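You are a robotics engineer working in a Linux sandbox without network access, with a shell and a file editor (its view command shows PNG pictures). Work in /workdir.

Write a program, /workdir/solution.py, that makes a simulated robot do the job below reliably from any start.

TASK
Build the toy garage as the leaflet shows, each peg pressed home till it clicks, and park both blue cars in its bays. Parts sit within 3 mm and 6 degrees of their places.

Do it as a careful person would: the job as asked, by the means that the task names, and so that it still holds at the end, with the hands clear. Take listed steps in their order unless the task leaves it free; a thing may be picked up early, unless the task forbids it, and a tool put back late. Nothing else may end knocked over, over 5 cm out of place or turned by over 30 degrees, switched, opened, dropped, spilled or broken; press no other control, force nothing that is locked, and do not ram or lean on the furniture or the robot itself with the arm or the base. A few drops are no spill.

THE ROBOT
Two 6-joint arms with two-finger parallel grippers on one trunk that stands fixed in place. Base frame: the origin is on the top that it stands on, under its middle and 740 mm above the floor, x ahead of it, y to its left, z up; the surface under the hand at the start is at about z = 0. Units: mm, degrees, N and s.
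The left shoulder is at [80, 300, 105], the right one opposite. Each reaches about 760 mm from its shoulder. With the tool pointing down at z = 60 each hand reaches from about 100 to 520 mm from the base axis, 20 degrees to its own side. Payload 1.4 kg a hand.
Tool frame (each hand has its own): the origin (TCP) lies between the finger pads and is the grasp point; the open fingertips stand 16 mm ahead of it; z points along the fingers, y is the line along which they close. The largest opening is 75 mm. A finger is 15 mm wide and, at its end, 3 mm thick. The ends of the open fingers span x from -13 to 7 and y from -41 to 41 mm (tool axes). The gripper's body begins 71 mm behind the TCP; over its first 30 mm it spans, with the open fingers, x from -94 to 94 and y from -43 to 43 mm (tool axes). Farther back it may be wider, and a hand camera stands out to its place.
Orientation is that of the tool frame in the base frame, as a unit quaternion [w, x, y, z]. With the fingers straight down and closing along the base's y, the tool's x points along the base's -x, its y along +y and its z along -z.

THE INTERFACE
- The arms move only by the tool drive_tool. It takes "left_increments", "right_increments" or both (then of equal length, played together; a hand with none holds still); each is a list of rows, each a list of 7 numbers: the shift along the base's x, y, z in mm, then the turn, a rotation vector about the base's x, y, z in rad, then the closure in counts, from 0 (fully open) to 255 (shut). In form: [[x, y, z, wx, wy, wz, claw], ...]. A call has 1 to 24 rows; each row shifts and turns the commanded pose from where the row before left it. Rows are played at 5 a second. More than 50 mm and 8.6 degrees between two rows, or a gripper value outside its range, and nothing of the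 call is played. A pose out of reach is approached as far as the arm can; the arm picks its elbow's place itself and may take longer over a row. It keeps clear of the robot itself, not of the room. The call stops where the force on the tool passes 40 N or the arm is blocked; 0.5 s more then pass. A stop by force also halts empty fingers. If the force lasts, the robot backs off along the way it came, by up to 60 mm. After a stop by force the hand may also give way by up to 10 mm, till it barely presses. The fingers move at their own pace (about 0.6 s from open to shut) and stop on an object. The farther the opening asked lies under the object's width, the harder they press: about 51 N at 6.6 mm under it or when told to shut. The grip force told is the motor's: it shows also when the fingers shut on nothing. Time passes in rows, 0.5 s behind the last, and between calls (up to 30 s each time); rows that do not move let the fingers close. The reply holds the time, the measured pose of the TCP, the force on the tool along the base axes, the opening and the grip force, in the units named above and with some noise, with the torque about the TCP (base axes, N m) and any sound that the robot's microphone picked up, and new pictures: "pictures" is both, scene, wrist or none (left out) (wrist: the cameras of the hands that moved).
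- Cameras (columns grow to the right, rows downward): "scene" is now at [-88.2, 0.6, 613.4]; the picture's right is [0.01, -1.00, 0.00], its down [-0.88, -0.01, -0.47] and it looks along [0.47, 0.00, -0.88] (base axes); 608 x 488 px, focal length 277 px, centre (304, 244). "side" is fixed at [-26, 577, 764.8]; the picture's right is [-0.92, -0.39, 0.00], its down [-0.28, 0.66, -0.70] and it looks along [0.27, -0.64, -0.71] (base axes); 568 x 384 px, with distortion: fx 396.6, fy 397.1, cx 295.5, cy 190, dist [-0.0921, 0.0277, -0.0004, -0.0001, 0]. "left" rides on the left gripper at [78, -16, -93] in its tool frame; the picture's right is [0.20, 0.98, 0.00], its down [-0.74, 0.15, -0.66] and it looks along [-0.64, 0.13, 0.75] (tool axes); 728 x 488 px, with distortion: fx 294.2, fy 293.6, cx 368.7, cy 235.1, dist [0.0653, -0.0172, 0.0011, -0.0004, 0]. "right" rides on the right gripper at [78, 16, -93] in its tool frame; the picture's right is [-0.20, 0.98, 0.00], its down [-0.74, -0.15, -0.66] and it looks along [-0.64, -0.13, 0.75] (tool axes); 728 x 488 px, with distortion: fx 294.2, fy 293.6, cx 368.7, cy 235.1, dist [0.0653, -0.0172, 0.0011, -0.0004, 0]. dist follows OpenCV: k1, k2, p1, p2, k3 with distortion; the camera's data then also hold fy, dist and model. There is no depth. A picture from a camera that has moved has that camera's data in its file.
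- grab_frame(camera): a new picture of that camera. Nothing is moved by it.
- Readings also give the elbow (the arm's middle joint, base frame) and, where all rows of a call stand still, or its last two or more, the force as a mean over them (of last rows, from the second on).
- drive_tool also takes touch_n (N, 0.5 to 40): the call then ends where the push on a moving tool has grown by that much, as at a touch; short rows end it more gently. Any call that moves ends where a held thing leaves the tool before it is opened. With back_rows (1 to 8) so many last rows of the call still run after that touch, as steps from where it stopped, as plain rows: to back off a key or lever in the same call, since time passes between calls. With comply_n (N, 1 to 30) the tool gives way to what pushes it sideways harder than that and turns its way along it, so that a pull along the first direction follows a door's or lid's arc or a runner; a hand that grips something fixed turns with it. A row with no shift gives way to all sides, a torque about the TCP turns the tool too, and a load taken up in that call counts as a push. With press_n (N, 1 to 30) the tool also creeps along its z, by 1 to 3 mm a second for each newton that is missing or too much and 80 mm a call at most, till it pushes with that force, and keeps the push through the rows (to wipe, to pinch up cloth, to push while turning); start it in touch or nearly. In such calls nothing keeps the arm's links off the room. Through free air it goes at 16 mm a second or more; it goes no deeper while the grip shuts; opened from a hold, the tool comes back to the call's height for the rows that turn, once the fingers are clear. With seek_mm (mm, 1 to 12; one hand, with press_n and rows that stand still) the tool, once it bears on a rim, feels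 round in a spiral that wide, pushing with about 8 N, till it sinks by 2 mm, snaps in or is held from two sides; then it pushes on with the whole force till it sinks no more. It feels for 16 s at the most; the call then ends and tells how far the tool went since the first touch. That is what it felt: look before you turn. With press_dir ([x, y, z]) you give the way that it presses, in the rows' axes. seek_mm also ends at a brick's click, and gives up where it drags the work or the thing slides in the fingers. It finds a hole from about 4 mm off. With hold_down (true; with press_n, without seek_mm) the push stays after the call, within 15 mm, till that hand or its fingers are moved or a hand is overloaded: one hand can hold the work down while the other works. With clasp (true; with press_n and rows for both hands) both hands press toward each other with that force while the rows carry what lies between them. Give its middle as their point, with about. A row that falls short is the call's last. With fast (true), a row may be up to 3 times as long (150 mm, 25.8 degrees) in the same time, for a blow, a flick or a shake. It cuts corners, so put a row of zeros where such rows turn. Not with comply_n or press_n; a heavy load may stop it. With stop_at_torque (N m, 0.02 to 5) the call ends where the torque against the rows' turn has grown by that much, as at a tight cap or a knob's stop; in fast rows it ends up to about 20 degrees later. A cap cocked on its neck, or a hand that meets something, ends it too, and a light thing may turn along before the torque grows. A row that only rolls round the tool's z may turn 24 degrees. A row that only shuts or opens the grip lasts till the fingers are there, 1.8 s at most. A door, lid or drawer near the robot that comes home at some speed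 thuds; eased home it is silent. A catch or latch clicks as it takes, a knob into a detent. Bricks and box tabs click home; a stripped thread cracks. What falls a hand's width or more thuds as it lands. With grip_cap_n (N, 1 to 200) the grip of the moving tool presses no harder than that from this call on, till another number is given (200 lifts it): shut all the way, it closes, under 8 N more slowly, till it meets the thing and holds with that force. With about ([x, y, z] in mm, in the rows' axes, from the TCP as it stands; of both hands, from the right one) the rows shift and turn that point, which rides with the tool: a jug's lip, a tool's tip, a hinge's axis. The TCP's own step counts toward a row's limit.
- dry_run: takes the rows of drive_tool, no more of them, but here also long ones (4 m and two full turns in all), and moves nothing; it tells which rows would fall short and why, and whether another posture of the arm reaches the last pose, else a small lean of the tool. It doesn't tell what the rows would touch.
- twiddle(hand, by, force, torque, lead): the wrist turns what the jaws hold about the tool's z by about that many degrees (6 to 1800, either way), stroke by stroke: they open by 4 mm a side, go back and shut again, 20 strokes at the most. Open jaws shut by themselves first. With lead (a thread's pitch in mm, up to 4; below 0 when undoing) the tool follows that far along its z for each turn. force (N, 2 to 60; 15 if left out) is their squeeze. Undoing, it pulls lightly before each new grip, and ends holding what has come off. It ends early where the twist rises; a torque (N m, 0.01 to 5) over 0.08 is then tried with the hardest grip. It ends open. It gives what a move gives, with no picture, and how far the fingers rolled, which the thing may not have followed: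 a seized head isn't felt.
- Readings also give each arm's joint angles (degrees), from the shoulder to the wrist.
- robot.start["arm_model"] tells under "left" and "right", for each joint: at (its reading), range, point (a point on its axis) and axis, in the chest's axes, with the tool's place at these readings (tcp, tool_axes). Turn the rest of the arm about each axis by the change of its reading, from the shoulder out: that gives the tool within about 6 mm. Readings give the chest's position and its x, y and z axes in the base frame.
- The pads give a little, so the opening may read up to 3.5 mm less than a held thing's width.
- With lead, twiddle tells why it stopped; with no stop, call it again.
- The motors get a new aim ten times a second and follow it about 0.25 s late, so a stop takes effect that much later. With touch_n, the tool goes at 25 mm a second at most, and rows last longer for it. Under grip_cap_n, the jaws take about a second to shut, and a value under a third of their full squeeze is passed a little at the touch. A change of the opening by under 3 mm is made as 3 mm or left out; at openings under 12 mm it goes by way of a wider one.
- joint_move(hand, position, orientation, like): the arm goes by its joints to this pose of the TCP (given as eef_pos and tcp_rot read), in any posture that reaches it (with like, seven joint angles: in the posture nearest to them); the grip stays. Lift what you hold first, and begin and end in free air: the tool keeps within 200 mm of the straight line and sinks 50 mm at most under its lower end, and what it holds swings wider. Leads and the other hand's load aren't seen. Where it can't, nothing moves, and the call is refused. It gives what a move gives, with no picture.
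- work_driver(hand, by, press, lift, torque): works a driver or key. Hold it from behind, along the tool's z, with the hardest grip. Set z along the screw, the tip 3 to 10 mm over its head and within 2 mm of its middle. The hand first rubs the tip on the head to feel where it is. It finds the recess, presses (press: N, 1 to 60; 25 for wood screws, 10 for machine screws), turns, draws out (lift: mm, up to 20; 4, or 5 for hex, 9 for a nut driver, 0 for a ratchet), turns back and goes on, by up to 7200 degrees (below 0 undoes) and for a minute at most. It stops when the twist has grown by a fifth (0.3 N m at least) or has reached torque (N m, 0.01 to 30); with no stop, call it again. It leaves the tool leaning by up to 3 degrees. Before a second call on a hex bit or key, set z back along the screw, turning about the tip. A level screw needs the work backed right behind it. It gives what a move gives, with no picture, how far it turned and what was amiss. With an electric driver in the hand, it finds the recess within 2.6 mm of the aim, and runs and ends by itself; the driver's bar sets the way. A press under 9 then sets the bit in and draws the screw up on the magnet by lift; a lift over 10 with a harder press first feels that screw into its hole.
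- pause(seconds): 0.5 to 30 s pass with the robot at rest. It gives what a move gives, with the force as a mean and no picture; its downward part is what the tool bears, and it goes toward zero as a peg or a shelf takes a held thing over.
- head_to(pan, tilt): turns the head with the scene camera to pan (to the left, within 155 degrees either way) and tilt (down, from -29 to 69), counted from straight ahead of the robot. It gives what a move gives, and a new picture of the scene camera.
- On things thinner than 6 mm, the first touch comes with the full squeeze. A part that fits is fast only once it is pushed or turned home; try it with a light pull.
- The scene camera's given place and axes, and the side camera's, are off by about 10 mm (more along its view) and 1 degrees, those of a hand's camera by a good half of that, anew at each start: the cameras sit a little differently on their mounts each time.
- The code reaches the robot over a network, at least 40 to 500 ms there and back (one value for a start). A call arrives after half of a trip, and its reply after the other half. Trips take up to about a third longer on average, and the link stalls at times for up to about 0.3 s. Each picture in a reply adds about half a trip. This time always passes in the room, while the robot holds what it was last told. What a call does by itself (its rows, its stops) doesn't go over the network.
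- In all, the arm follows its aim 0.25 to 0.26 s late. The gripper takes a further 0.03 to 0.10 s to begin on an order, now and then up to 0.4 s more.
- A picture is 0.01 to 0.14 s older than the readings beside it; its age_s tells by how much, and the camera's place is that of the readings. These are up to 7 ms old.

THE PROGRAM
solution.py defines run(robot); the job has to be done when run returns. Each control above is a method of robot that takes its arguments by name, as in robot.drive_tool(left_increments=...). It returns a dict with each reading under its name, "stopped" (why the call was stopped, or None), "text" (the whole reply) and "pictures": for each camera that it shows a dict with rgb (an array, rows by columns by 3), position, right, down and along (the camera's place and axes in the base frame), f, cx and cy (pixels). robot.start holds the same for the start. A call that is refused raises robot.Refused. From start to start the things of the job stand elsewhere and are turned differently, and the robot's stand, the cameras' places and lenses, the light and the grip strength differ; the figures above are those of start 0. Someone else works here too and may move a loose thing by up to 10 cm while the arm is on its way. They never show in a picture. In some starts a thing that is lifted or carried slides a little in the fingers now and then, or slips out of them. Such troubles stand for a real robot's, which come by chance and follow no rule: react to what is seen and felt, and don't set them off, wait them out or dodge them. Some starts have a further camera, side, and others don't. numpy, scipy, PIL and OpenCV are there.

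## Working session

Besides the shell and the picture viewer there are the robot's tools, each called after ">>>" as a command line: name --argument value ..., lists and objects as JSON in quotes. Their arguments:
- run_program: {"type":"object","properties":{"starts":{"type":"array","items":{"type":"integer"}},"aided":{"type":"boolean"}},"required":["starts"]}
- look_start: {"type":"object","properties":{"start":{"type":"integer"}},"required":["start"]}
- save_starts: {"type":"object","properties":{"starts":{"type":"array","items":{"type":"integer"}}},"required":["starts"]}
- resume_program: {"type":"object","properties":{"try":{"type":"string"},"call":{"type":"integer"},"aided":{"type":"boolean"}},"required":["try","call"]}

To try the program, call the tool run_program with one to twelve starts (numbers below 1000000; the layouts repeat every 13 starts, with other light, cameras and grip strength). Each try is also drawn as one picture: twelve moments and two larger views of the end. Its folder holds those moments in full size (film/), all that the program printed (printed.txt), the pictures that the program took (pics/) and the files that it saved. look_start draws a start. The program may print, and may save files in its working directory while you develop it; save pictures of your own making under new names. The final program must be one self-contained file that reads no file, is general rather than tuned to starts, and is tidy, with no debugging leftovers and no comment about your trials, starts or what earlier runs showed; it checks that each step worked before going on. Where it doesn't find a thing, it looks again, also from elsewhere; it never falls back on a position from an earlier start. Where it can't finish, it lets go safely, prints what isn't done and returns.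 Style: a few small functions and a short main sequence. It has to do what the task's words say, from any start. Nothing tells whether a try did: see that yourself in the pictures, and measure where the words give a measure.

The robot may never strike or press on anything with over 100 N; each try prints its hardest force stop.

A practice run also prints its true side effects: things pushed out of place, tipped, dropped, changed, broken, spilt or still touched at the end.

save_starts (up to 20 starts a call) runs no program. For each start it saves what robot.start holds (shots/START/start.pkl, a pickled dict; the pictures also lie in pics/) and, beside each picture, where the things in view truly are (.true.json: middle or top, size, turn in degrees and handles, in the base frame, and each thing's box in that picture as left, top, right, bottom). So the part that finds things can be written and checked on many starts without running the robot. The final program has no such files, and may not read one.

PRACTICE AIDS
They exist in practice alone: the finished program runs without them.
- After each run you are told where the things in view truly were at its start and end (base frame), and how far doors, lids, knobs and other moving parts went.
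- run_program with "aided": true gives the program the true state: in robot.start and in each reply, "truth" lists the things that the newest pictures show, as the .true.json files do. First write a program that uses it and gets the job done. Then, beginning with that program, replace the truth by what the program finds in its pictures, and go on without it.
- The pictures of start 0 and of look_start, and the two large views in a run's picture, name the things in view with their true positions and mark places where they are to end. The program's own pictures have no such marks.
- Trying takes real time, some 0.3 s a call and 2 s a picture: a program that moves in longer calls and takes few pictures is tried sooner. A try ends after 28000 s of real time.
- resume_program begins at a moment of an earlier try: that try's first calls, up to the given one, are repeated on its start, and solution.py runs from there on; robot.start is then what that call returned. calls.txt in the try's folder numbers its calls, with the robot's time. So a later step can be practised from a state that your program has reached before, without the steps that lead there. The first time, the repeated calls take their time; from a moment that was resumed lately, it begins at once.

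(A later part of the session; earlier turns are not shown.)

```bash
cd /workdir && cat src/j_main.py src/f_room.py; cat dev/drv.py dev/full.py
```

```text
# ---------------------------------------------------------------- the job

def on_deck(x, y):
    return shift(x - 61, y, 90)


# The leaflet's steps: a kind of part and its seats on the base.
STEPS = [(PUMP, [shift(x, 0, 14) for x in (-85, -37)]),
         (PILLAR, [shift(x, y, 14) for x in (-122, 0) for y in (-68, 68)]),
         (DECK, [shift(-61, 0, 84)]),
         (RAMP, [shift(76.1, 0, 14)]),
         (SIGN, [on_deck(-62, 0)]),
         (LAMP, [on_deck(-62, y) for y in (-41, 41)]),
         (CAR, [on_deck(0, y) for y in (-34, 34)]),
         (RAIL, [on_deck(0, y) for y in (-73, 73)])]


def jobs(bench):
    """The seats that are still empty, in the leaflet's order; within a step, the far ones first."""
    built = np.array([part.place[:3, 3] for part in bench.parts if part.carrier is bench.base] + [np.zeros(3)])
    return [(shape, seat) for shape, seats in STEPS for seat in sorted(seats, key=lambda s: -(bench.base.pose @ s)[X, 3])
            if norm(built - seat[:3, 3]).min() > 1]


def check_cars(bench):
    """Looks once more at the cars, which nothing holds in their bays."""
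    for car in [part for part in bench.parts if part.shape is CAR]:
        for view in look_anywhere(bench, car.centre, []):
            check_car(bench, view, car, car.place)


def look_round(bench):
    """Surveys the table, a second and a third time if need be."""
    for _ in range(2):
        try:
            return survey(bench)
        except Trouble as mishap:
            print(mishap)
    return survey(bench)


def build(bench):
    """Mounts one part after the other, recovering from mishaps."""
    trouble, checked = None, False
    while not checked:
        left = len(jobs(bench))
        try:
            if trouble:
                recover(bench, trouble)
            if left:
                dbg_mark(bench, jobs(bench)[0][0].name)  #dbg
                mount(bench, *jobs(bench)[0])
            else:
                check_cars(bench)
                checked = True
            trouble, bench.mishaps = None, 0
        except Trouble as mishap:
            print(mishap)
            trouble, bench.mishaps, bench.patience = mishap, bench.mishaps + 1, bench.patience - 1
            if bench.mishaps > 8 or not bench.patience:
                raise


def withdraw(bench):
    """Lays down what is still held and takes both hands away from the garage."""
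    for arm in sorted(bench.arms, key=lambda arm: -abs(arm.lagging - arm.parked).max()):
        for _ in range(3):
            try:
                get_clear(bench, arm)
                if arm.load:
                    set_aside(bench, arm)
                bench.park(arm)
                break
            except Trouble as mishap:
                print(mishap)


def run(robot):
    bench = Bench(robot)
    try:
        look_round(bench)
        build(bench)
        print('The garage is built and both cars are parked.')
    except Trouble as trouble:
        print(f'Giving up: {trouble}. Not in place:', ', '.join(shape.name for shape, _ in jobs(bench)) if bench.base else 'all')
    if bench.base:
        withdraw(bench)
# ---------------------------------------------------------------- room to move

def finger_balls():
    """Balls (x, y, z, radius) that fill one finger of the shut hand."""
    balls = []
    for z, back, thickness, count in ((14, -4.5, 2.6, 3), (9, -9.5, 3.7, 4), (3, -15, 4.9, 5), (-4, -21, 6.2, 5),
                                      (-12, -29, 7.7, 5), (-22, -38, 11, 5), (-34, -48, 15, 4), (-48, -58, 21, 4)):
        for share in np.linspace(0, 1, count):
            r = thickness / 2 * (1 - 0.4 * share)
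            balls.append((6.6 - r + share * (back + 2 * r - 6.6), r + max(0, -0.06 * z), z, r))
    return np.array(balls)


FINGER_BALLS = finger_balls()
PALM_BALLS = np.array([*[(x, y, -76, 17) for x in (-80, -55, -30, -7) for y in (-36, -12, 12, 36)],
                       *[(-44, 0, z, 32) for z in range(-205, -100, 25)], (-80, 0, -105, 24),
                       *[(x, y, -64, 11) for x in (-84, -62) for y in (-44, 44)], (-84, -18, -64, 11), (-84, 18, -64, 11),
                       (79, 15, -93, 21), (79, -15, -93, 21), (5, 0, -118, 14), (30, 0, -110, 16), (55, 0, -102, 18)])
LINK_BALLS = {3: [(66, 0, 62, 44), (74, 0, 0, 36), (0, 0, 0, 42)],
              2: [(0, 0, 0, 55), *[(x, 0, 60, 38) for x in (50, 100, 150, 200)]],
              1: [(0, 0, z, 42) for z in (70, 120, 170, 220)]}
PARKED = np.array([0, -35, 100, 55, 0, 0])


def hand_balls(gap):
    finger = FINGER_BALLS + np.multiply.outer(gap, [0, 0.5, 0, 0])[..., None, :]
    palm = np.broadcast_to(PALM_BALLS, np.shape(gap) + PALM_BALLS.shape)
    return np.concatenate([finger, finger * [1, -1, 1, 1], palm], -2)


def body_balls(arm, q, hand):
    """Middles and radii of the balls that fill the hand and the arm in these postures."""
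    frames = arm.frames(q)
    groups = [(frames[-1], hand)] + [(frames[k], np.array(balls)) for k, balls in LINK_BALLS.items()]
    return (np.concatenate([apply(frame, balls[..., :3]) for frame, balls in groups], -2),
            np.concatenate([balls[..., 3].reshape(-1, balls.shape[-2])[0] for _, balls in groups]))


def apart(middles, radii, other_middles, other_radii):
    """How far each ball is from the nearest of the others."""
    a, b = middles.astype(np.float32), other_middles.astype(np.float32)
    squares = (a * a).sum(-1)[..., None] - 2 * a @ b.T + (b * b).sum(-1)
    return (np.sqrt(np.maximum(squares, 0)) - other_radii.astype(np.float32)).min(-1) - radii


def off_column(arm, middles, radii):
    """How far an arm's balls beyond the upper arm are from its own foot."""
    return apart(middles, radii, apply(arm.foot, [(0, 0, 40), (0, 0, 110)]), np.array([65, 65]))[..., :-4]


class Bench:
    """The two arms, the parts and what stands around them."""

    def __init__(self, robot):
        self.robot, self.parts, self.base, self.rng = robot, [], None, np.random.default_rng(0)
        self.mishaps, self.patience = 0, 40
        self.arms = [Arm(robot, 'left', 1), Arm(robot, 'right', -1)]

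    def other(self, arm):
        return self.arms[arm is self.arms[0]]

    def fence(self, back):
        """Keeps the arms off the head's stand, the leaflet behind the kit, the walls and the things beside the trays."""
        self.room = Solids([lathe([(55, -50), (55, 70)]), lathe([(38, 70)]) + lathe([(45, 520)], -155), block(200, 170, 500, 750, -110),
                            prism([(back, 0), (back + 165, 255), (900, 255), (900, -50), (back, -50)], 520, self.middle),
                            block(200, 3000, -50, 900, back + 340), block(3000, 200, -50, 900, 0, self.middle - 770),
                            block(900, 1000, -50, 85, 630, self.middle + 935)])
        for arm in self.arms:
            choices = PARKED + np.outer([50, 35, 20, 0], [arm.side, 0, 0, 0, 0, 0])
            middles, radii = body_balls(arm, choices, hand_balls(75))
            arm.parked = choices[np.minimum((self.room.distance(middles) - radii).min(1), 50).argmax()]

    def clearance(self, arm, q, hand, floor=4, ignore=None, other=None):
        """How far the arm with these hand balls stays from everything, in each posture; 50 at most."""
        middles, radii = body_balls(arm, q, hand)
        rim = np.full(len(radii), 10.0)
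        rim[:70] = np.tile(np.interp(FINGER_BALLS[:, Z], [-34, -4, 9], [10, 0, -3]), 2)
        rim[len(hand_balls(0)):hand.shape[-2]], rim[-4:] = 0, -60
        room = np.minimum(middles[..., Z] - radii - rim - np.asarray(floor)[..., None], 50)
        room = np.minimum(room, self.room.distance(middles) - radii)
        room[..., :-4] = np.minimum(room[..., :-4], off_column(arm, middles, radii))
        mate = self.other(arm)
        beside, sizes = body_balls(mate, mate.parked if other is None else other, hand_balls(mate.gap))
        near = np.minimum.reduce([norm(middles - beside[k]) for k in (0, 86, -8, -3)]) < radii + 190
        room[near] = np.minimum(room[near], apart(middles[near], 0, beside, sizes) - np.broadcast_to(radii, near.shape)[near])
        for part in self.parts:
            if part is not ignore and part.carrier is not arm:
                near = ((middles - part.centre) ** 2).sum(-1) < (part.shape.radius + radii + 35) ** 2
                distance = part.shape.solids.distance(apply(inv(part.pose), middles[near]))
                room[near] = np.minimum(room[near], distance - np.broadcast_to(radii, near.shape)[near])
        return room.min(-1)

    def laden(self, arm):
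        """The hand's balls as it is now, with what it holds."""
        points = apply(arm.load.place, np.r_[arm.load.shape.points[:70], arm.load.shape.box]) if arm.load else np.zeros((0, 3))
        return np.r_[hand_balls(arm.gap), np.c_[points, np.ones(len(points))]]

    def route(self, arm, goal, floor=4):
        """Two postures by way of which the arm gets to the goal with room to spare."""
        rng, hand, ends = self.rng, self.laden(arm), np.array([arm.lagging, goal])
        other = self.other(arm).lagging
        first, last = self.clearance(arm, ends, hand, floor, other=other)
        shares = np.r_[np.arange(0, 1, 1 / 7), np.arange(1, 2, 1 / 20), np.linspace(2, 3, 8)]
        blend = np.maximum(1 - abs(shares[:, None] - np.arange(4)), 0)
        vias = ends - np.mgrid[0:37:12, 0:37:12].reshape(2, -1).T[..., None] * [0, 1, 0, 0, 0, 0]
        for spread in (1, 1, 0.7, 0.7, 0.5, 0.5, 0.3, 0.3, 0):
            vias = np.clip(vias, np.minimum(JOINT_LOW, ends), np.maximum(JOINT_HIGH, ends))
            ways = blend @ np.insert(vias, [0, 2], ends, axis=1)
            gone = np.cumsum(norm(np.diff(arm.frames(ways)[-1][..., :3, 3], axis=1, prepend=np.tile(
                arm.pose[:3, 3], (len(ways), 1, 1)))), axis=1)
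            left = gone[:, -1:] - gone
            height = np.maximum(floor, np.minimum(75, 0.4 * np.minimum(gone, left) - 15))
            wanted = np.minimum(30, np.minimum(first + 0.25 * gone, last + 0.25 * left)) - 3
            lack = np.maximum(wanted - self.clearance(arm, ways, hand, height, other=other), 0)
            best = (gone[:, -1] + abs(np.diff(ways, axis=1)).sum((1, 2)) + 40 * lack.max(1) + 5 * lack.sum(1)).argmin()
            if lack[best].max() < 3 or not spread:
                break
            vias = vias[best] + np.r_[np.zeros((1, 2, 6)), rng.normal(size=(24, 2, 6)) * spread * [12, 12, 15, 20, 20, 30]
                                      * (rng.random((24, 2, 6)) < 0.5)]
        if self.clearance(arm, ways[best], hand, floor, other=other).min() < min(first, last, 12) - 3:
            raise Trouble(f'no free way for the {arm.name} arm')
        return vias[best]

    def travel(self, arm, goal, floor=4):
        if abs(goal - arm.lagging).max() > 2.5:
            arm.forget()
            arm.follow([*self.route(arm, goal, floor), goal], 36)

    def park(self, arm):
        self.travel(arm, arm.parked)

    def view(self, arm, picture):
        balls = [np.column_stack(body_balls(a, a.lagging, hand_balls(a.gap)))[-7 if a is arm else 0:] for a in self.arms]
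        columns = [(60, 300 * side, z, 45) for side in BOTH for z in (20, 70, 120)] + [(0, 0, 20, 58), (-10, 0, 90, 40)]
        return View(picture, arm, np.concatenate([*balls, columns]))

    def look(self, arm):
        arm.drive(pictures='wrist')
        dbg_state(self, arm)  #dbg
        return self.view(arm, arm.picture)

    def outlooks(self, arm, target, floor, other=None):
        """Postures from which the hand's camera sees the target, with a cost for each.

        Beside the other arm in a given posture there is less choice, so that slanting views count too.
        """
        most_slant, askance, count, room = (48, 0, 1500, 35) if other is None else (72, 1, 20000, 32)
        azimuth, slant, roll, distance, pan, tilt = self.rng.uniform(
            [0, 0, 0, 190, -30, -10], [360, most_slant, 360, 360 + 40 * askance, 30, 26], (count, 6)).T
        cameras = shift(*target) @ turn(Z, azimuth) @ turn(Y, 180 + slant) @ turn(Z, roll) @ shift(0, 0, -distance)
        q = arm.solve(cameras @ turn(Y, askance * pan) @ turn(X, askance * tilt - 20) @ inv(arm.camera))
        k = np.flatnonzero(slack_of(q) > 6)
        k = k[self.clearance(arm, q[k], self.laden(arm), floor, other=other) > room] if len(k) else k
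        return q[k], (distance[k] / 220) ** 2 + (slant[k] / most_slant) ** 2

    def unhidden(self, holder, points, eye):
        """Which of the points neither an arm, nor what it holds, nor the garage hides from the eye."""
        middles, radii = body_balls(holder, holder.lagging, hand_balls(holder.gap))
        along = (middles - eye) @ unit(points - eye).T
        aside = norm(middles - eye)[:, None] ** 2 - along ** 2
        hidden = ((aside < (radii[:, None] + 2.5) ** 2) & (along < norm(points - eye))).any(0)
        for part in self.parts:
            if part.carrier:
                hidden |= part.shape.solids.hides(*(apply(inv(part.pose), p) for p in (points, eye)))
        return ~hidden


# development driver: logs, overlays, checkpoints
from dv import *
import traceback, copyreg, io
SHAPES={s.name:s for s in KINDS.values()}; SHAPES.update({f'tray{k}':s for k,s in enumerate(TRAYS)})
class P(pickle.Pickler):
    def persistent_id(s,o):
        if isinstance(o,Shape): return next(k for k,v in SHAPES.items() if v is o)
        if isinstance(o,(Spy,Replay,Fake)): return 'robot'
        if isinstance(o,np.ndarray) and o.dtype==np.uint8 and o.ndim==3: return 'rgb'
def dump(o,f): P(open(f,'wb')).dump(o)
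def undump(f,robot=None):
    class U(pickle.Unpickler):
        def persistent_load(s,k): return robot if k=='robot' else None if k=='rgb' else SHAPES[k]
    return U(open(f,'rb')).load()
PLAIN=None
def hooks(robot):
    def drive(arm,rows,opt,r):
        odd={k:v for k,v in r.items() if k not in robot.start and 'joints allow' not in k and 'mean force' not in k and k not in('truth',)}
        odd={k:v for k,v in odd.items() if not k.startswith('stop')}
        if odd or r['stopped']: print(f'    [{robot.n}] {arm.name} {str(r["stopped"] or "").replace("; the commanded pose is now the measured one","")} {odd}',flush=True)
    def view(bench,v,found):
        s=' '.join(f'{p.shape.name}:{a:.2f}/{n}' for p,(a,n) in found.items())
        print(f'    [{v.n}] look {v.arm.name} {np.array(v.slack)} {s}',flush=True)
        cv2.imwrite(f'v{v.n:04d}.jpg',draw(v,list(found)+[a.load for a in bench.arms if a.load])[:,:,::-1],[1,92])
    def load(bench,arm,views,fit):
        extra=''
        if robot.truth:
            tb=[t for t in robot.truth if t['name']=='garage base']; c=[t for t in robot.truth if KINDS.get(t['name']) is arm.load.shape]
            if tb and c:
                mine=arm.load.pose; t=min(c,key=lambda t:norm(apply(mine,arm.load.shape.centre)-t['centre']))
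                extra=f" truth-mine {apply(inv(truth_part(tb[0]).pose),t['centre'])-apply(inv(bench.base.pose)@mine,arm.load.shape.centre)} tilt {t['tilt']}/{np.degrees(np.arccos(mine[2,2])):.0f}"
        print(f'    [{robot.n}] load {arm.name} {fit:.2f} slid {six(arm.load.place@arm.grasp)}{extra}',flush=True)
        for v in views: cv2.imwrite(f'h{v.n:04d}.jpg',draw(v,[arm.load])[:,:,::-1],[1,92])
    core.dbg_load=load
    init=View.__init__
    def init2(s,*a,**k): init(s,*a,**k); s.n=robot.n
    View.__init__=init2
    def mark(bench,name):
        dump(bench,f'cp{robot.n:04d}.pkl'); print(f'== checkpoint {robot.n} {name} cpu {time.process_time():.0f} clock {robot.last.get("clock")}',flush=True)
    def state(bench,arm): dump((bench,arm.name,None,None),f's{robot.n:04d}.pkl')
    core.dbg_drive,core.dbg_view,core.dbg_mark,core.dbg_state=drive,view,mark,state
def wrap(robot,body,n0=0):
    sys.stdout=open('out.txt','w'); robot=Spy(robot,False); robot.n=n0; hooks(robot)
    try: body(robot)
    except Exception: print(traceback.format_exc())
    print('cpu',time.process_time(),robot.n)
    pickle.dump(robot.log,open('log.pkl','wb')); sys.stdout.flush()
def rest_of_job(bench):
    bench.patience=40; build(bench); withdraw(bench)
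import re
def pic_of(d,n,cam):
    "the picture of call n"
    fs=sorted((f for f in glob.glob(f'{d}/pics/*.png') if not os.path.basename(f).startswith('000_')),key=lambda f:int(os.path.basename(f).split('_')[0])); log=pickle.load(open(f'{d}/log.pkl','rb'))
    k=sum(1 for name,a,r in log[1:n] if a.get('pictures') or name in('grab_frame','head_to')); assert fs[k].endswith(cam+'.png'),fs[k]
    return np.ascontiguousarray(cv2.imread(fs[k])[:,:,::-1])
def load_log(d):
    "the Spy log with the pictures put back"
    log=pickle.load(open(f'{d}/log.pkl','rb')); fs=sorted((f for f in glob.glob(f'{d}/pics/*.png') if not os.path.basename(f).startswith('000_')),key=lambda f:int(os.path.basename(f).split('_')[0])); k=0
    for i,(n,a,r) in enumerate(log):
        if i and r.get('pictures'):
            (cam,p),=r['pictures'].items(); f=fs[k]; k+=1; assert f.endswith(cam+'.png'),(f,cam); r['pictures']=Lazy(cam,p,f)
    return log
class Lazy:
    def __init__(s,cam,base,f): s.cam,s.base,s.f=cam,base,f
    def get(s,k): return s[k] if k==s.cam else None
    def __getitem__(s,k): return dict(s.base,rgb=np.ascontiguousarray(cv2.imread(s.f)[:,:,::-1]))
def crop(v,parts,focus,k=4,half=(75,75),raw=False):
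    u=v.pixel(apply(v.sees(focus),focus.shape.centre)); x0=int(np.clip(u[0]-half[0],0,728-2*half[0])); y0=int(np.clip(u[1]-half[1],0,488-2*half[1]))
    im=draw(v,[] if raw else parts,k,not raw); return im[y0*k:(y0+2*half[1])*k,x0*k:(x0+2*half[0])*k]
def replay(d,cp,body,onview,n0=None):
    "re-runs body(bench) from a checkpoint on the logged replies"
    log=load_log(d); n=int(cp); r=Replay(log); r.k=n-(n0 or 0); bench=undump(f'{d}/cp{n:04d}.pkl',r)
    core.dbg=lambda *a:None; core.dbg_view=lambda b,a,v,f:onview(r.k+(n0 or 0),b,a,v,f)
    try: body(bench)
    except (AssertionError,IndexError,Trouble) as e: print('replay ended',repr(e))
    return bench
def next_job(bench):
    n=sum(p.carrier is bench.base for p in bench.parts); return list(jobs(bench))[n]
def state_at(d,n,n0=0):
    "bench, arm, marks, rough as they were at the look of call n; bearings() can be run on them"
    bench,name,rough,marks=undump(f'{d}/s{n:04d}.pkl',Fake(None)); arm=bench.arms[name=='right']
    arm.picture['rgb']=pic_of(d,n-n0,name); bench.look=lambda a:bench.view(a,a.picture)
    return bench,arm,marks,rough
def joint_steps(d):
    "(call, arm, aims through the call, q before, q after, reply) for each drive"
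    log=pickle.load(open(f'{d}/log.pkl','rb')); b=Bench(Fake(log[0][2])); T={a:chain(a.foot,a.q)[-1] for a in b.arms}; out=[]
    for n,(name,k,r) in enumerate(log):
        for a in b.arms:
            if name=='drive_tool' and a.name+'_increments' in k:
                aims=[unchain(a.foot,T[a])]; q0=a.q
                for row in k[a.name+'_increments']:
                    M=T[a].copy(); M[:3,3]+=row[:3]; M[:3,:3]=Rotation.from_rotvec(row[3:6]).as_matrix()@M[:3,:3]; T[a]=M; aims.append(unchain(a.foot,M))
                a.take(dict(r,pictures={})); out.append((n,a.name,np.array(aims),q0,a.q,r))
                if r['stopped']: T[a]=chain(a.foot,a.q)[-1]
    return out
def state(d,n,n0=0):
    "bench, arm, view at the look of call n"
    d=d if '/' in d else '/workdir/runs/'+d
    bench,name,_,_=undump(f'{d}/s{n:04d}.pkl',Fake(None)); arm=bench.arms[name=='right']; arm.picture['rgb']=pic_of(d,n-n0,name)
    return bench,arm,bench.view(arm,arm.picture)
def big(v,parts,k=2,rows=340):
    im=cv2.resize(v.rgb,None,fx=k,fy=k,interpolation=cv2.INTER_CUBIC)
    for p in parts:
        pts,al,col,out=visible_edges(v,p,parts)
        for u,o in zip(v.pixel(pts),out): cv2.circle(im,tuple(np.round((u+.5)*k-.5).astype(int)),2,(0,255,255) if o==1 else (255,0,255) if o>.2 else (255,255,0),-1)
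    return im[:rows*k]
import sys; sys.path.insert(0,'/workdir/dev')
from drv import *
def run(robot): wrap(robot,core.run)
```

```bash
cd /workdir && cat src/h_survey.py src/e_find.py
```

```text
# ---------------------------------------------------------------- looking round

def find_base(bench):
    """Finds the base roughly with the head's camera, turning the head if need be."""
    for pan in (None, 0, 35, -35):
        reply = bench.robot.grab_frame(camera='scene') if pan is None else bench.robot.head_to(pan=pan, tilt=62)
        view = View(reply['pictures']['scene'])
        found = candidates([view], BASE, (60, -480), (560, 480), 0)
        if found and found[0][0] > 0.6:
            base = found[0][1]
            right_way_round([view], base)
            base.place = raised(base.place, -base.place[Z, 3])
            return base
    raise Trouble('the base is not to be seen')


def look_at(bench, arm, targets, earlier=(), floor=90):
    """Takes a picture of each target that the arm can look at, each from a posture unlike the earlier ones."""
    views = []
    for target in targets:
        postures, costs = bench.outlooks(arm, target, floor)
        if len(postures):
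            known = np.array([arm.parked] + [view.q for view in [*earlier, *views] if view.arm is arm])
            change = postures[:, None] - known
            novelty = np.hypot(norm(change / [90, 60, 60, 60, 35, 130]), change[..., 1:4].sum(-1) / 25).min(1)
            effort = abs(postures - arm.lagging).sum(1) / 600
            bench.travel(arm, postures[(costs + effort - 2 * np.minimum(novelty, 1.3)).argmin()], floor)
            views.append(bench.look(arm))
    return views


def tour(bench):
    """Pictures of the base and of the table to both sides of it."""
    views, middle = [], bench.middle
    for arm in bench.arms:
        on_base = apply(bench.base.pose, [(-70, 0, 14), (0, 40, 14), (70, 0, 14), (0, -40, 14)])
        beside = [(x, middle + y * arm.side, 30) for x, y in ((250, 220), (220, 370), (420, 360), (430, 240))]
        across = [(x, middle - 250 * arm.side, 20) for x in (410, 260) if arm.side * middle > 100]
        bench.travel(bench.other(arm), bench.other(arm).parked, 90)
        views += look_at(bench, arm, [*across[::-1], *on_base, *beside])
    return views


KIT = {BASE: 1, DECK: 1, RAMP: 1, PILLAR: 4, CAR: 2, SIGN: 1, RAIL: 2, PUMP: 2, LAMP: 2}
LOOSE = np.array([5, 5, 2.5, 1.5, 1.5, 5])
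FLAT = np.array([15, 15, 0.01, 0.01, 0.01, 2])


def missing(bench):
    counts = {shape: count - sum(part.shape is shape for part in bench.parts) for shape, count in KIT.items()}
    return {shape: count for shape, count in counts.items() if count > 0}


def clash(part, other):
    """Whether the two would be in each other."""
    inner = part.shape.points - part.shape.outward * part.shape.depth[:, None]
    return (other.shape.solids.distance(apply(inv(other.pose) @ part.pose, inner)) < 0.5).mean() > 0.1


def floors_at(bench, shape, low, high):
    """The heights at which a part of that kind may rest between two corners."""
    plates = [part for part in bench.parts if part.shape in (BASE, DECK) and shape not in (BASE, DECK)
              and (abs(part.centre[:2] - (low + high) / 2) < (high - low) / 2 + 100).all()]
    return [2, *[14] * (shape is DECK), *[apply(part.pose, part.shape.key)[Z] + 1.5 for part in plates]]


def spot(bench, views, shape, low, high, floors, witnesses=2, least=0.66):
    """Adds to the bench those missing parts of a kind that enough views bear out. Returns the doubtful ones."""
    options, doubtful = [], []
    for floor in floors:
        for score, part in candidates(views, shape, low, high, floor, bench.parts, 3 * missing(bench)[shape] + 3):
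            if score > 0.3:
                near = copies(facing(views, part))
                if shape in (BASE, DECK):
                    right_way_round(near, part)
                share, _ = adjust(near, {part: LOOSE}, bench.parts, slack=2 * SLACK)[part]
                sightings = [Sighting(view, part, bench.parts, 2) for view in near]
                options.append((score, share, sum(s.count > 30 and s.hits > least * s.count for s in sightings), part))
                part.quality = options[-1][:3]  #dbg
    for score, share, clear, part in sorted(options, key=lambda option: -option[0] - option[1]):
        if shape in missing(bench) and not any(clash(part, other) for other in bench.parts + doubtful):
            if clear >= witnesses and share > least:
                bench.parts.append(part)
            elif clear and score > 0.4:
                doubtful.append(part)
    return doubtful if shape in missing(bench) else []


def spot_trays(bench, views, low, high):
    """Adds the trays to the bench, so that the fingers keep off their rims."""
    cells = np.mgrid[low[X]:high[X]:2, low[Y]:high[Y]:2, 9:10].transpose(1, 2, 3, 0)
    tinted, seen = votes(views, BROWN, cells.reshape(-1, 3))
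    brown = cv2.morphologyEx(np.uint8(tinted / seen > 0.55).reshape(cells.shape[:2]), cv2.MORPH_OPEN, np.ones((2, 2)))
    for blob in cv2.findContours(cv2.dilate(brown, np.ones((7, 7))), cv2.RETR_EXTERNAL, cv2.CHAIN_APPROX_SIMPLE)[0]:
        middle, sides, angle = cv2.minAreaRect(np.float32(low + 2 * blob[:, 0, ::-1] - 1))
        frame, options = shift(*middle) @ turn(Z, angle + 90 * (sides[0] < sides[1])), []
        for shape in TRAYS:
            spare = np.sort(sides)[::-1] - 12 - shape.size[:2]
            for corner in np.array(block(*spare, 0, 0)[::2]) if abs(spare - 20).max() < 45 else ():
                part = Part(shape, frame @ shift(*corner))
                options.append((adjust(copies(views), {part: FLAT}, bench.parts, (6, 3, 2), slack=FIXED)[part][0], part))
        if options:
            bench.parts.append(max(options, key=lambda pair: pair[0])[1])
            dbg('  tray', six(bench.parts[-1].place), np.round([o[0] for o in options], 2))  #dbg


def calibrate(bench, views):
    """Finds the arms' errors, first from the base alone, then also from the parts to both sides of it."""
    base = bench.base
    for arm in bench.arms:
        find_camera(arm, [view for view in views if view.arm is arm])
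    whole = [view for view in views if view.shows(apply(base.pose, BASE.points)).mean() > 0.55
             and norm(view.pose[:3, 3] - base.centre) < 420]
    whole = [view for view in whole if align(view, [base], [15, 15, 15, 2, 2, 3]) > 0.55]
    if any(sum(view.arm is arm for view in whole) < 2 for arm in bench.arms):
        raise Trouble("the hands' cameras do not show the base")
    adjust(whole, {base: FLAT}, (), (8, 5, 3, 2), bench.arms)
    for view in views:
        view.place(view.slack)
    for shape, floor in ((DECK, 14), (PILLAR, 2), (CAR, 2), (RAIL, 2)):
        spot(bench, views, shape, base.centre[:2] - 480, base.centre[:2] + 480, [floor], 1, 0.55)
    refine(bench, views, (8, 6, 4, 3, 2))
    bench.parts = [base]


def refine(bench, views, reaches):
    adjust(views, {part: FLAT if part is bench.base else LOOSE for part in bench.parts}, bench.parts, reaches, bench.arms)


def search(bench, views, near, doubtful=()):
    """Looks round, starting near that point, till the whole kit is known."""
    middle = bench.middle
    cells = np.mgrid[-20:500:40, middle - 460:middle + 461:40, 15:16].reshape(3, -1).T
    looks, visited = sum(view.covers(cells) for view in views) + np.zeros(len(cells)), [np.full(3, 9e3)]
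    for _ in range(30):
        if missing(bench):
            hints = [part.centre for part in doubtful if (norm(np.array(visited) - part.centre) < 25).sum() < 2]
            target = hints[0] if hints else cells[(norm(cells - near) + 250 * looks).argmin()]
            visited.append(target)
            looks += norm(cells - target) < 50
            seen = look_anywhere(bench, target, views)
            dbg('  search', target, len(seen), {s.name: n for s, n in missing(bench).items()}, len(doubtful))  #dbg
            if seen:
                views += seen
                looks += seen[0].covers(cells)
                low, high = target[:2] - 170, target[:2] + 170
                doubtful = [part for part in doubtful if part.shape in missing(bench) and norm(part.centre - target) > 100]
                for shape in missing(bench):
                    doubtful += spot(bench, views, shape, low, high, floors_at(bench, shape, low, high))
                del views[:-24]


def look_anywhere(bench, target, earlier, floor=90):
    """A picture of the target by the nearer arm that can look at it, with an empty hand if possible."""
    for arm in sorted(bench.arms, key=lambda arm: (bool(arm.load), abs(norm(arm.foot[:2, 3] - target[:2]) - 220))):
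        if len(bench.outlooks(arm, target, floor)[0]) > 3:
            bench.park(bench.other(arm))
            return look_at(bench, arm, [target], earlier[-2:], floor)
    return []


def survey(bench):
    """Finds the base, the arms' errors and all the parts."""
    for arm in bench.arms:
        arm.errors = np.zeros(18)
    bench.base = find_base(bench)
    bench.parts, bench.middle = [bench.base], bench.base.centre[Y]
    bench.fence(440)
    views = tour(bench)
    calibrate(bench, views)
    low, high, doubtful = np.array([-60, bench.middle - 520]), np.array([520, bench.middle + 480]), []
    for shape in missing(bench):
        doubtful += spot(bench, views, shape, low, high, [14 if shape is DECK else 2])
    refine(bench, views, (3, 2))
    search(bench, views, np.median([part.centre for part in bench.parts], 0), doubtful)
    refine(bench, views, (3, 2))
    spot_trays(bench, views, low, high + 20)
    bench.fence(max(440, *[part.centre[X] + 20 for part in bench.parts]))


# ---------------------------------------------------------------- finding parts

def overlap(view, shape, poses, count, margin):
    """For poses in the camera's axes: how well the outline borders on its colours, and how much of it is in view."""
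    rot, place = poses[:, :3, :3], poses[:, None, :3, 3]
    middle = apply(poses, shape.centre)
    sight = -(middle[:, None] @ rot)[:, 0]
    k = shape.outlines[(sight @ SIGHTS.T).argmax(1), :count]
    across = np.cross(shape.along[k], unit(sight)[:, None])
    across /= np.copysign(np.maximum(norm(across), 0.2), (across * shape.outward[k]).sum(-1))[..., None]
    points, across = (v @ np.swapaxes(rot, 1, 2) for v in (shape.points[k], across))
    margin = np.maximum(margin, 1.6 * middle[:, Z:] / view.focal[0])
    inner = view.index(points + place - across * np.minimum(margin, shape.depth[k])[..., None])
    outer = view.index(points + place + across * margin[..., None])
    fit = view.colours[(shape.colour[k], *inner)] / 255 * (1 - view.colours[(shape.colour[k], *outer)] / 400)
    weight = (view.free[inner] > middle[:, Z:]) * (200 / np.maximum(norm(middle), 200)[:, None]) ** 2 / count
    return np.array([(fit * weight).sum(1), weight.sum(1)])


def match(views, shape, poses, count, margin):
    """How well the shape fits the views in each of these poses (0 to 1)."""
    sums, keys = np.zeros((2, len(poses))), apply(poses, shape.key)
    for view in views:
        k = np.flatnonzero(view.covers(keys) if count < 50 else np.ones(len(poses)))
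        for some in np.array_split(k, len(k) * count // 60000 + 1) if len(k) else ():
            sums[:, some] += overlap(view, shape, inv(view.pose) @ poses[some], count, margin)
    return sums[0] / (sums[1] + 0.02)


def copies(views):
    return [copy.copy(view) for view in views]


def facing(views, part, most=4):
    """The views that show the part best."""
    points = apply(part.pose, part.shape.points[:40])
    merits = [view.shows(points).mean() / norm(view.pose[:3, 3] - part.centre) ** 2 for view in views]
    return [views[k] for k in np.argsort(merits)[::-1][:most] if merits[k] > 0.1 * max(merits)]


def climb(score, spread, margins, count=120):
    """The twist of about that spread with the best score(twists as poses, margin), by ever narrower sampling."""
    rng, mean, scatter = np.random.default_rng(0), np.zeros(6), np.diag(np.square(spread))
    for margin in margins:
        tries = rng.multivariate_normal(mean, scatter, count)
        tries[0] = mean
        best = tries[np.argsort(-score(twist(tries), margin))[:count // 8]]
        mean, scatter = best.mean(0), 0.25 * scatter + 0.75 * np.cov(best.T)
    return mean


def align(view, parts, spread):
    """Corrects a view's pose roughly, by the parts that it shows. Returns how well they fit then."""
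    pivot = shift(*np.mean([part.centre for part in parts], 0))

    def score(moves, margin):
        fit, seen = sum(overlap(view, p.shape, inv(pivot @ moves @ inv(pivot) @ view.pose) @ p.pose, 160 // len(parts),
                                margin) * p.shape.radius for p in parts)
        return fit / (seen + 3)

    move = twist(climb(score, spread, np.geomspace(max(spread[X], 2), 1.5, 14), 320))
    fit = score(move[None], 1.5)[0]
    slack = inv(view.arm.frames(view.q)[-1]) @ pivot @ move @ inv(pivot) @ view.tool
    view.place(np.r_[slack[:3, 3], rotvec(slack)])
    return fit


def snap(views, part, spread, margin):
    """Moves a part roughly onto its colours in the views."""
    pivot = shift(*apply(part.place, part.shape.centre))
    frame, local = part.pose @ inv(part.place) @ pivot, inv(pivot) @ part.place
    move = climb(lambda moves, width: match(views, part.shape, frame @ moves @ local, 80, width),
                 spread, np.geomspace(margin, 1.2, 7), 56)
    part.place = pivot @ twist(move) @ local


def guesses(views, part, spread):
    """A few unlike places near a part's present one, where it fits its colours best."""
    pivot, frame = shift(*apply(part.place, part.shape.centre)), part.pose @ inv(part.place)
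    moves = np.random.default_rng(0).normal(size=(2500, 6)) * 2 * spread * (spread >= 3)
    places = pivot @ twist(moves) @ inv(pivot) @ part.place
    for count, margin in ((50, 2), (160, 1.2)):
        places = places[np.argsort(-match(views, part.shape, frame @ places, count, margin))[:300]]
    for _ in range(3):
        if len(places):
            yield places[0]
            places = places[distance_between(part.shape, places[0], places) > 5]


def track(views, part, doubts, spread, others):
    """Fits a part where it was, or nearby if it clearly fits better there. Returns how well it fits (0 to 1)."""
    others, fits = [other for other in others if other is not part], []
    for place, reaches in [(part.place, (3, 2, 2)), (part.place, (8, 5, 3, 2)),
                           *[(place, (6, 4, 2, 2)) for place in guesses(views, part, spread)]]:
        trial = copy.copy(part)
        trial.place = place
        adjust(copies(views), {trial: spread if fits else doubts}, others, reaches, slack=FIXED)
        found, sought = sum(Sighting(view, trial, others, 2).closeness for view in views)
        fits.append((found / max(sought, 25) - 0.07 * bool(fits), found / sought if sought > 12 else 1, trial.place))
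    dbg('      track', part.shape.name, np.round([f[0] for f in fits], 2), six(max(fits, key=lambda fit: fit[0])[2] @ inv(part.place)))  #dbg
    _, fit, part.place = max(fits, key=lambda fit: fit[0])
    return fit


def votes(views, colour, points):
    """How many views show that colour at each of the points, and how many show it at all."""
    tinted, seen = np.zeros(len(points)), np.full(len(points), 0.1)
    for view in views:
        shown = view.covers(points)
        tinted += view.colours[colour][view.index(apply(inv(view.pose), points))] / 255 * shown
        seen += shown
    return tinted, seen


def candidates(views, shape, low, high, floor, taken=(), most=6):
    """The likeliest parts of a kind that rest at that height, between two corners (x, y), with their scores."""
    step = max(2.5, shape.radius / 14)
    cells = np.mgrid[low[X]:high[X]:step, low[Y]:high[Y]:step, floor:floor + 1].reshape(3, -1).T
    poses = []
    for rest in shape.rests:
        keys = cells + apply(rest, shape.key)
        tinted, seen = votes(views, shape.tint, keys)
        k = np.flatnonzero(tinted / seen > 0.5)
        for part in taken:
            k = k[part.shape.solids.distance(apply(inv(part.pose), keys[k])) > 2]
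        k = k[np.argsort(-(tinted / (seen + 1))[k])[:2500]]
        upright = abs(rest[Z, Z]) > 0.999
        yaws = np.arange(0, 360 / (len(shape.turns) if upright else 1), np.clip(350 / shape.radius, 4, 12))
        poses.append((shift(*cells[k].T)[:, None] @ turn(Z, yaws) @ rest).reshape(-1, 4, 4))
    poses, found = np.concatenate(poses), []
    for count, kept in ((10, 3000), (40, 500)):
        poses = poses[np.argsort(-match(views, shape, poses, count, step))[:kept]] if len(poses) else poses
    while len(poses) and len(found) < most:
        part = Part(shape, poses[0])
        near = facing(views, part)
        snap(near, part, [step, step, step * 0.7, 0, 0, 5], step)
        found.append((match(near, shape, part.pose[None], 160, 1.2)[0], part))
        poses = poses[distance_between(shape, poses[0], poses) > 3 * step + 2]
    return sorted(found, key=lambda pair: -pair[0])


def right_way_round(views, part):
    """Turns a plate that looks nearly alike both ways so that its pegs and paint lie where the views show them."""
    def agreement(pose):
        total, spots = 0, apply(pose, part.shape.middles)
        for view in views:
            shades = view.colours[(slice(None), *view.index(apply(inv(view.pose), spots)))] / 255
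            shades[GREY] = 1 - shades[part.shape.tint]
            total += ((shades[part.shape.tints, range(len(spots))] - 0.5) * view.shows(spots) * part.shape.stakes).sum()
        return total

    part.place = max(part.place, part.place @ turn(Z, 180), key=agreement)


def distance_between(shape, pose, others):
    """How far a corner of the part moves at most from the pose to the others, as far as one can tell."""
    return np.min([norm(apply(others, shape.box) - apply(pose @ same, shape.box)).max(-1) for same in shape.turns], 0)
```

```bash
cd /workdir && cat src/c_arm.py; cat dev/plan.py dev/mis.sh dev/seg.sh
```

```text
# ---------------------------------------------------------------- the arms

JOINT_AXES = (Z, Y, Y, Y, Z, X)
LINKS = [EYE, shift(20, 0, 105), shift(0, 0, 264) @ turn(Y, -90), shift(245, 0, 60), shift(74), EYE]
FLANGE = shift(166.3, 0, -44) @ turn(Y, 90)
JOINT_LOW, JOINT_HIGH = np.array([[-145, -85, 28, -85, -84, -114], [145, 112, 170, 85, 84, 114]])
LEAN = 20
BACKLASH = np.array([0.15, 0, 0, 0, 0, 0.1])
FRICTION = np.array([0.33, 0.3, 0.27, 0.6, 0.67, 0.58])  # how far a joint without load rests behind its command
JERK = np.array([0.11, 0.15, 0.15, 0.18, 0.12, 0.12])  # how far a small step of a joint may go amiss
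TOUCH = 4.5  # a force that tells of contact
STIFFNESS = np.array([80e3, 80e3, 80e3, 10e3, 10e3, 10e3])  # N mm per rad
JOINT_SETS = np.arange(64)[:, None] >> np.arange(6) & 1
CAMERA_TURN = {1: (-34.34, -27.99, 74.71), -1: (-29.5, -36.21, 96.8)}


def chain(root, q):
    """The frames of the six joints and of the tool."""
    frames = [root]
    for k, (link, axis) in enumerate(zip(LINKS, JOINT_AXES)):
        frames.append(frames[-1] @ link @ turn(axis, q[..., k]))
    return frames[1:] + [frames[-1] @ FLANGE]


def unchain(root, tool):
    """The joint angles for a pose of the tool; NaN where the arm is too short."""
    tool = inv(root) @ tool
    x, z = tool[..., :3, X], tool[..., :3, Z]
    wrist = tool[..., :3, 3] - 44 * x - 166.3 * z
    swing = np.arctan2(wrist[..., Y], wrist[..., X])
    cos, sin = np.cos(swing), np.sin(swing)
    sideways = np.arcsin(np.clip(cos * z[..., Y] - sin * z[..., X], -1, 1))
    pitch = np.arctan2(-z[..., Z], cos * z[..., X] + sin * z[..., Y])
    out, up = norm(wrist[..., :2]) - 20 - 74 * np.cos(pitch), wrist[..., Z] - 105 + 74 * np.sin(pitch)
    forearm = np.hypot(245, 60)
    bend = (out ** 2 + up ** 2 - 264 ** 2 - forearm ** 2) / (2 * 264 * forearm)
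    bend = np.arccos(np.where(abs(bend) <= 1, bend, np.nan))
    shoulder = np.arctan2(out, up) - np.arctan2(forearm * np.sin(bend), 264 + forearm * np.cos(bend))
    elbow = bend + np.arctan2(60, 245)
    across = np.stack([-sin * np.cos(pitch), cos * np.cos(pitch), 0 * pitch], -1)
    upward = np.stack([cos * np.sin(pitch), sin * np.sin(pitch), np.cos(pitch)], -1)
    roll = np.arctan2((np.cross(upward, z) * x).sum(-1), -(upward * x).sum(-1))
    return np.degrees(np.stack([swing, shoulder, elbow, pitch + np.pi / 2 - shoulder - elbow, sideways, roll], -1))


def slack_of(q):
    """Degrees left to the nearest joint limit; negative where there is no such posture."""
    return np.nan_to_num(np.minimum(q - JOINT_LOW, JOINT_HIGH - q), nan=-99).min(-1)


def jacobian(frames, point):
    """The shift of a point on the tool and the tool's turn, per degree of each joint (joints in rows)."""
    axes = np.stack([frame[..., :3, axis] for frame, axis in zip(frames, JOINT_AXES)], -2)
    levers = point[..., None, :] - np.stack([frame[..., :3, 3] for frame in frames[:6]], -2)
    return np.concatenate([np.radians(np.cross(axes, levers)), axes], -1)


def strain(frames, point, force):
    """How far each joint's command has to lead, so that the point pushes with that force."""
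    return np.degrees(np.degrees(jacobian(frames, point)[..., :3] @ force) / STIFFNESS)


class Arm:
    """One arm. Joint angles are those it reads; poses are true ones, as far as its errors are known.

    errors: the twist of its foot, the offsets of its joints and the twist of its camera about the TCP;
    drift: a further correction, which holds only near the present posture.
    """

    def __init__(self, robot, name, side):
        self.robot, self.name, self.side = robot, name, side
        self.foot = shift(60, 300 * side, 0)
        self.mount = twist([78, -16 * side, -93, *CAMERA_TURN[side]])
        self.errors, self.drift, self.sag, self.rubbing = np.zeros(18), EYE, np.zeros(6), FRICTION
        self.claw, self.heard, self.lagging = 0, '', None
        self.load, self.grasp, self.leeway = None, EYE, 75
        self.take(robot.start)
        self.aim = self.q

    def take(self, reply):
        """Notes the readings of a reply."""
        a, s = reply[self.name + '_joint angles'], -self.side
        pose = chain(self.foot, np.array([s * a[0], a[1], a[3], a[4], s * (90 - a[5]), s * a[6]]))[-1]
        told = shift(*reply[self.name + '_eef_pos'])
        told[:3, :3] = Rotation.from_quat(np.roll(reply[self.name + '_tcp_rot'], -1)).as_matrix()
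        told[:3, :3] = between(pose, told, [0.5])[0, :3, :3]
        self.q = unchain(self.foot, told)
        self.lagging = np.clip(self.q if self.lagging is None else self.lagging, self.q - BACKLASH, self.q + BACKLASH)
        self.gap, self.force = reply[self.name + '_gripper_width'], np.array(reply[self.name + '_ft_force'])
        self.picture = reply['pictures'].get(self.name)

    def frames(self, q):
        return chain(self.drift @ self.foot @ twist(self.errors[:6]), q + self.errors[6:12])

    def solve(self, tool, most_lean=0):
        """The joint angles for a pose. Where the wrist cannot bend so far, the tool leans out by up to so many degrees."""
        root, lean = self.drift @ self.foot @ twist(self.errors[:6]), 0
        q = unchain(root, tool) - self.errors[6:12]
        for _ in range(3 if np.any(most_lean) else 0):
            lean = np.clip(lean + 0.7 * np.nan_to_num(q[..., 3] - JOINT_HIGH[3] + 1), 0, most_lean)
            swing, leaning = turn(Z, np.nan_to_num(q[..., 0])), tool.copy()
            leaning[..., :3, :3] = (swing @ turn(Y, -lean) @ inv(swing) @ tool)[..., :3, :3]
            q = unchain(root, leaning) - self.errors[6:12]
        return q

    @property
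    def pose(self):
        return self.frames(self.lagging)[-1]

    @property
    def camera(self):
        """The camera's pose in the tool's frame."""
        return twist(self.errors[12:]) @ self.mount

    def friction(self, q):
        """How far each joint rests behind its command; the arm's own weight adds to it."""
        frames = chain(self.foot, q)
        return self.rubbing + abs(strain(frames, apply(frames[3], (30, 0, 0)), 28 * UPRIGHT)) * [0, 0.12, 0.12, 0.12, 0, 0]

    def spaced(self, postures, pace):
        """The way through the postures, in steps of at most pace mm; a low pace also keeps the joints slow."""
        way = [postures[0]]
        for q in postures[1:]:
            poses = chain(self.foot, np.linspace(way[-1], q, 9))[-1]
            far = norm(np.diff(poses[:, :3, 3], axis=0)).max() / pace
            turned = norm(rotvec(poses[1:] @ inv(poses[:-1]))).max() / min(7.5, pace / 4)
            count = int(max(8 * far, 8 * turned, abs(q - way[-1]).max() / (pace / 10) ** 2))
            way += list(np.linspace(way[-1], q, count + 2)[1:])
        return np.array(way)

    def drive(self, aims=(), still=1, beyond=2.7, **options):
        """Takes the command through these joint angles, up to so far beyond the usual limits, then rests for some rows."""
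        way = self.spaced([self.aim, *np.clip(np.reshape(aims, (-1, 6)), JOINT_LOW - beyond, JOINT_HIGH + beyond)], 45)
        way = np.r_[way, np.tile(way[-1], (still, 1))]
        poses = chain(self.foot, way)[-1]
        steps = np.c_[np.diff(poses[:, :3, 3], axis=0), np.radians(rotvec(poses[1:] @ inv(poses[:-1])))]
        for k in range(0, len(steps), 24):
            rows = {self.name + '_increments': [[*map(float, step), int(self.claw)] for step in steps[k:k + 24]]}
            try:
                if np.ptp(way[k:k + 25], axis=0).max() > 3 and 'fall short' in self.robot.dry_run(**rows)['text']:
                    if beyond > 0:
                        return self.drive(way[k + 1:], 0, -0.5, **options)
                    raise Trouble(f'the {self.name} arm cannot go that way')
                reply = self.robot.drive_tool(**rows, **options)
            except self.robot.Refused as refusal:
                raise Trouble(f'the {self.name} arm refuses: {refusal}')
            self.take(reply)
            self.heard += reply.get('heard', '')
            dbg_drive(self, rows, options, reply)  #dbg
            self.aim = self.q if reply['stopped'] else way[:k + 25][-1]
            if reply['stopped']:
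                raise Trouble(f'the {self.name} arm was stopped: {reply["stopped"]}')

    def learn(self, heading):
        """Notes how far the joints that have just run this way rest behind their command."""
        if norm(self.force) < TOUCH:
            surprise = abs(heading) * (self.aim - self.q - self.sag - heading * self.friction(self.q))
            self.sag = self.sag + 0.4 * surprise
            self.rubbing = np.clip(self.rubbing + 0.08 * heading * surprise, FRICTION - 0.3, FRICTION + 0.5)

    def follow(self, postures, pace):
        """Moves through the postures, each joint's command leading by what its friction and load take."""
        way = self.spaced([self.lagging, *postures], pace)
        heading = np.clip(np.diff(way, axis=0) / 0.05, -1, 1)
        self.drive(way[1:] + self.sag + heading * (self.friction(way[1:]) + BACKLASH), 2)
        self.learn(heading[-1] * (abs(way[-1] - way[-5:][0]) > 0.5))

    def line(self, tool, must=True):
        """Moves straight to a pose, or, unless it must get there, as far toward it as the joints allow."""
        count = int(norm(tool[:3, 3] - self.pose[:3, 3]) / 8) + 1
        way = self.solve(between(self.pose, tool, np.arange(1, count + 1) / count), LEAN)
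        way = way[np.minimum.accumulate(slack_of(way)) > -3]
        if must and len(way) < count:
            raise Trouble(f'the {self.name} arm cannot reach so far')
        if len(way):
            self.follow(way, 12)

    def settle(self, tool, point, allowed, slant=(0, 0), tries=3):
        """Works off what friction has left of a move, by those joints that spoil least when they jerk.

        allowed: how far the point (given in the tool's frame) and the turn may be off, along the world's axes;
        slant: the shift along x and y that may go with each mm of height.
        """
        gauge = np.diag(1 / np.array(allowed, float))
        gauge[Z, :2] = -np.divide(slant, allowed[:2])
        for _ in range(tries):
            here = apply(self.pose, point)
            miss = np.r_[apply(tool, point) - here, rotvec(tool @ inv(self.pose))] @ gauge
            slopes = jacobian(self.frames(self.lagging), here) @ gauge * JOINT_SETS[..., None]
            steps = np.linalg.solve(slopes @ slopes.swapaxes(1, 2) + 0.02 * np.eye(6), (slopes @ miss)[..., None])[..., 0]
            jerks = JERK * [1, 1, max(1, (75 / self.q[2]) ** 2), 1, 1, 1]
            left = ((miss - (steps[:, None] @ slopes)[:, 0]) ** 2).sum(1) + (slopes ** 2).sum(2) @ jerks ** 2
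            if left[0] < max(1, left.min() + 0.3) or norm(self.force) > TOUCH:
                break
            step = steps[left.argmin()]
            heading = np.sign(step)
            step = step + (self.lagging - self.q + heading * BACKLASH) * abs(heading)
            lead, before = self.aim - self.q - self.sag, self.q
            taut = self.q + self.sag + heading * np.maximum(self.friction(self.q), heading * lead)
            self.drive([taut, taut + step / 2, taut + step], 3)
            self.learn(heading * (heading * (self.q - before) > 0.25))

    def relax(self):
        self.drive([self.q + self.sag])

    def open(self, gap):
        self.claw = np.clip(round(255 - gap * 3.37), 0, 255)
        self.drive()

    def shut(self):
        """Shuts the fingers, again and again till they come no closer."""
        for _ in range(4):
            before = self.gap
            self.open(0)
            if self.gap > before - 0.5:
                break

    def forget(self):
        """Drops what holds only near the present posture. A lasting lag means that the command has crept."""
        self.drift, self.aim, self.sag = EYE, self.aim - 0.15 * self.sag, 0.85 * self.sag


# planner test without robot: perfect tracking, noisy grasps
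from drv import *
import os
def cache():
    f='/workdir/tmp/pairs.pkl'; old=pickle.load(open(f,'rb')) if os.path.exists(f) else {}; new={}
    for s,g in GRASPS.items():
        key=(s.name,g.poses.round(3).tobytes(),g.gaps.tobytes())
        if key in old: g.known_pairs=old[key]
        new[key]=g.pairs()
    if set(new)!=set(old): pickle.dump(new,open(f,'wb'))
cache()
rng=np.random.default_rng(0); LOG=[]; S={}
core.BACKLASH[:]=0
def drive(self,aims=(),still=1,**o):
    aims=np.reshape(aims,(-1,6)); S['rows']+=len(aims)+still
    if len(aims): self.q=self.lagging=self.aim=aims[-1]
def follow(self,postures,pace):
    way=self.spaced([self.lagging,*postures],pace); b=S['bench']
    self.drive(way[1:])
def settle(self,tool,*a,**k):
    q=self.solve(tool)
    if slack_of(q)>-3: self.drive([q])
def open_(self,gap):
    self.gap=gap if gap else self.leeway-PLAY-0.9 if self.leeway<75 else 47
Arm.drive,Arm.follow,Arm.settle,Arm.open,Arm.relax=drive,follow,settle,open_,lambda s:None
Arm.friction=lambda s,q:np.zeros(np.shape(q))
START=pickle.load(open('/workdir/shots/0/start.pkl','rb')); LENS={}
def look(s,arm):
    if arm.name not in LENS: g=arm.gap; arm.gap=75; LENS[arm.name]=View(START['pictures'][arm.name],arm,np.zeros((0,4))); arm.gap=g
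    return LENS[arm.name]
Bench.look=look; Seating.cross_check=lambda *a:None
core.bearings=lambda bench,view,marks,rough=False:{p:(1,100) for p in marks}
core.track=lambda *a:1
core.check_car=lambda bench,view,car,seat:(setattr(car,'carrier',bench.base),setattr(car,'place',seat))
def check_load(bench,arm,views=(),doubts=None):
    if doubts is not None: arm.load.place=twist(rng.normal(size=6)*[1,0,1,0,1.2,0])@inv(arm.grasp)
core.check_load=check_load
def push(arm,tool,point,f): return True
core.push=push
Seating.lower=lambda s,h:(s.aim(),s.arm.line(raised(s.home,max(h,0))))
core.dbg=lambda *a:LOG.append(a)
def load(st):
    f=f'/workdir/tmp/b{st}.pkl'; T=truth_of(st)
    if os.path.exists(f): bench=undump(f)
    else:
        bench=undump('/workdir/tmp/b1.pkl'); bench.parts=[p for p in bench.parts if p.shape in TRAYS]
    for shape in missing(bench):
        for t in T:
            if KINDS.get(t['name']) is shape and not any(p.shape is shape and norm(p.centre-t['centre'])<25 for p in bench.parts):
                p=truth_part(t); p.place=raised(p.place,-2)
                if t['tilt']>5: p.place=min((truth_part(t,sg).place for sg in (1,-1)),key=lambda M:abs(apply(M,shape.corners)[:,2].min()-3))
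                bench.parts.append(p)
                if shape is BASE: bench.base=p
    for p in bench.parts: p.source=p.pose
    bench.mishaps=0; bench.middle=bench.base.centre[1]; bench.fence(max(440,*[p.centre[0]+20 for p in bench.parts]))
    for a in bench.arms: a.q=a.lagging=a.aim=a.parked; a.sag=np.zeros(6); a.__dict__.pop('friction',0); a.rubbing=FRICTION; a.load=None; a.gap=75; a.force=np.zeros(3)
    return bench
def job(bench,verbose=False):
    S['bench']=bench; S['rows']=0; out=[]
    for shape,seat in list(jobs(bench)):
        LOG.clear(); err=''
        for bench.mishaps in range(3):
            try: mount(bench,shape,seat); break
            except Trouble as e:
                err+=' !'+str(e)
                if verbose: print(traceback.format_exc()[-700:]); [print(*l) for l in LOG]
        else:
            for a in bench.arms: a.load=None; a.q=a.lagging=a.aim=a.parked
            p=next(p for p in bench.parts if p.shape is shape and p.carrier is not bench.base); p.carrier,p.place=bench.base,seat; err+=' FAILED'
        d=[l for l in LOG if l[0]=='  direct']; h=sum(l[0]=='hand over' for l in LOG)
        out.append(f"{shape.name[:3]}{'H'*h}:{d[-1][2].min() if d else -1:.0f}{d[-1][1][0] if d else ''}{''.join(f'(w{l[1]} {l[3]:.1f} {l[4]:.1f} {l[2].round()})' for l in LOG if l[0]=='  watcher')}{err}")
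    return ' '.join(out)
if __name__=='__main__':
    for a in sys.argv[1:]:
        st,_,yaw=a.partition(':'); bench=load(int(st.rstrip('v'))); t=time.time()
        rng=np.random.default_rng(int(os.environ.get('SEED',0))); bench.rng=np.random.default_rng(int(os.environ.get('SEED',0)))
        if yaw: bench.base.place=bench.base.place@turn(Z,float(yaw))
        print(a,'base',bench.base.centre[:2].round(),rotvec(bench.base.pose)[2].round(),job(bench,'v' in st),round(time.time()-t),flush=True)
#!/bin/bash
for d in /workdir/runs/$1_start*; do echo "--- ${d##*start}"; grep -v "^ \|^==\|^pick\|^seat\|^hand over\|^The garage\|^cpu" $d/out.txt | uniq -c | cut -c1-170; done
python /workdir/dev/pecks.py $1
#!/bin/bash
# seg.sh RUN kind nth [maxlines] : compact log of the nth checkpoint of that kind
awk -v k="$2" -v n="$3" '/^== checkpoint/{on=0; if($4==k){c++; if(c==n) on=1}} on' /workdir/runs/$1/out.txt | grep -v "track\|  open\|  line\|  press [12]\|aimed\|  direct\|  via" | sed 's/ [a-z]*:[0-9.]*\/[0-9]\b//g; s/  */ /g; s/\[ /[/g; s/tray:[0-9./]*//g' | cut -c1-150 | head -${4:-60}
```

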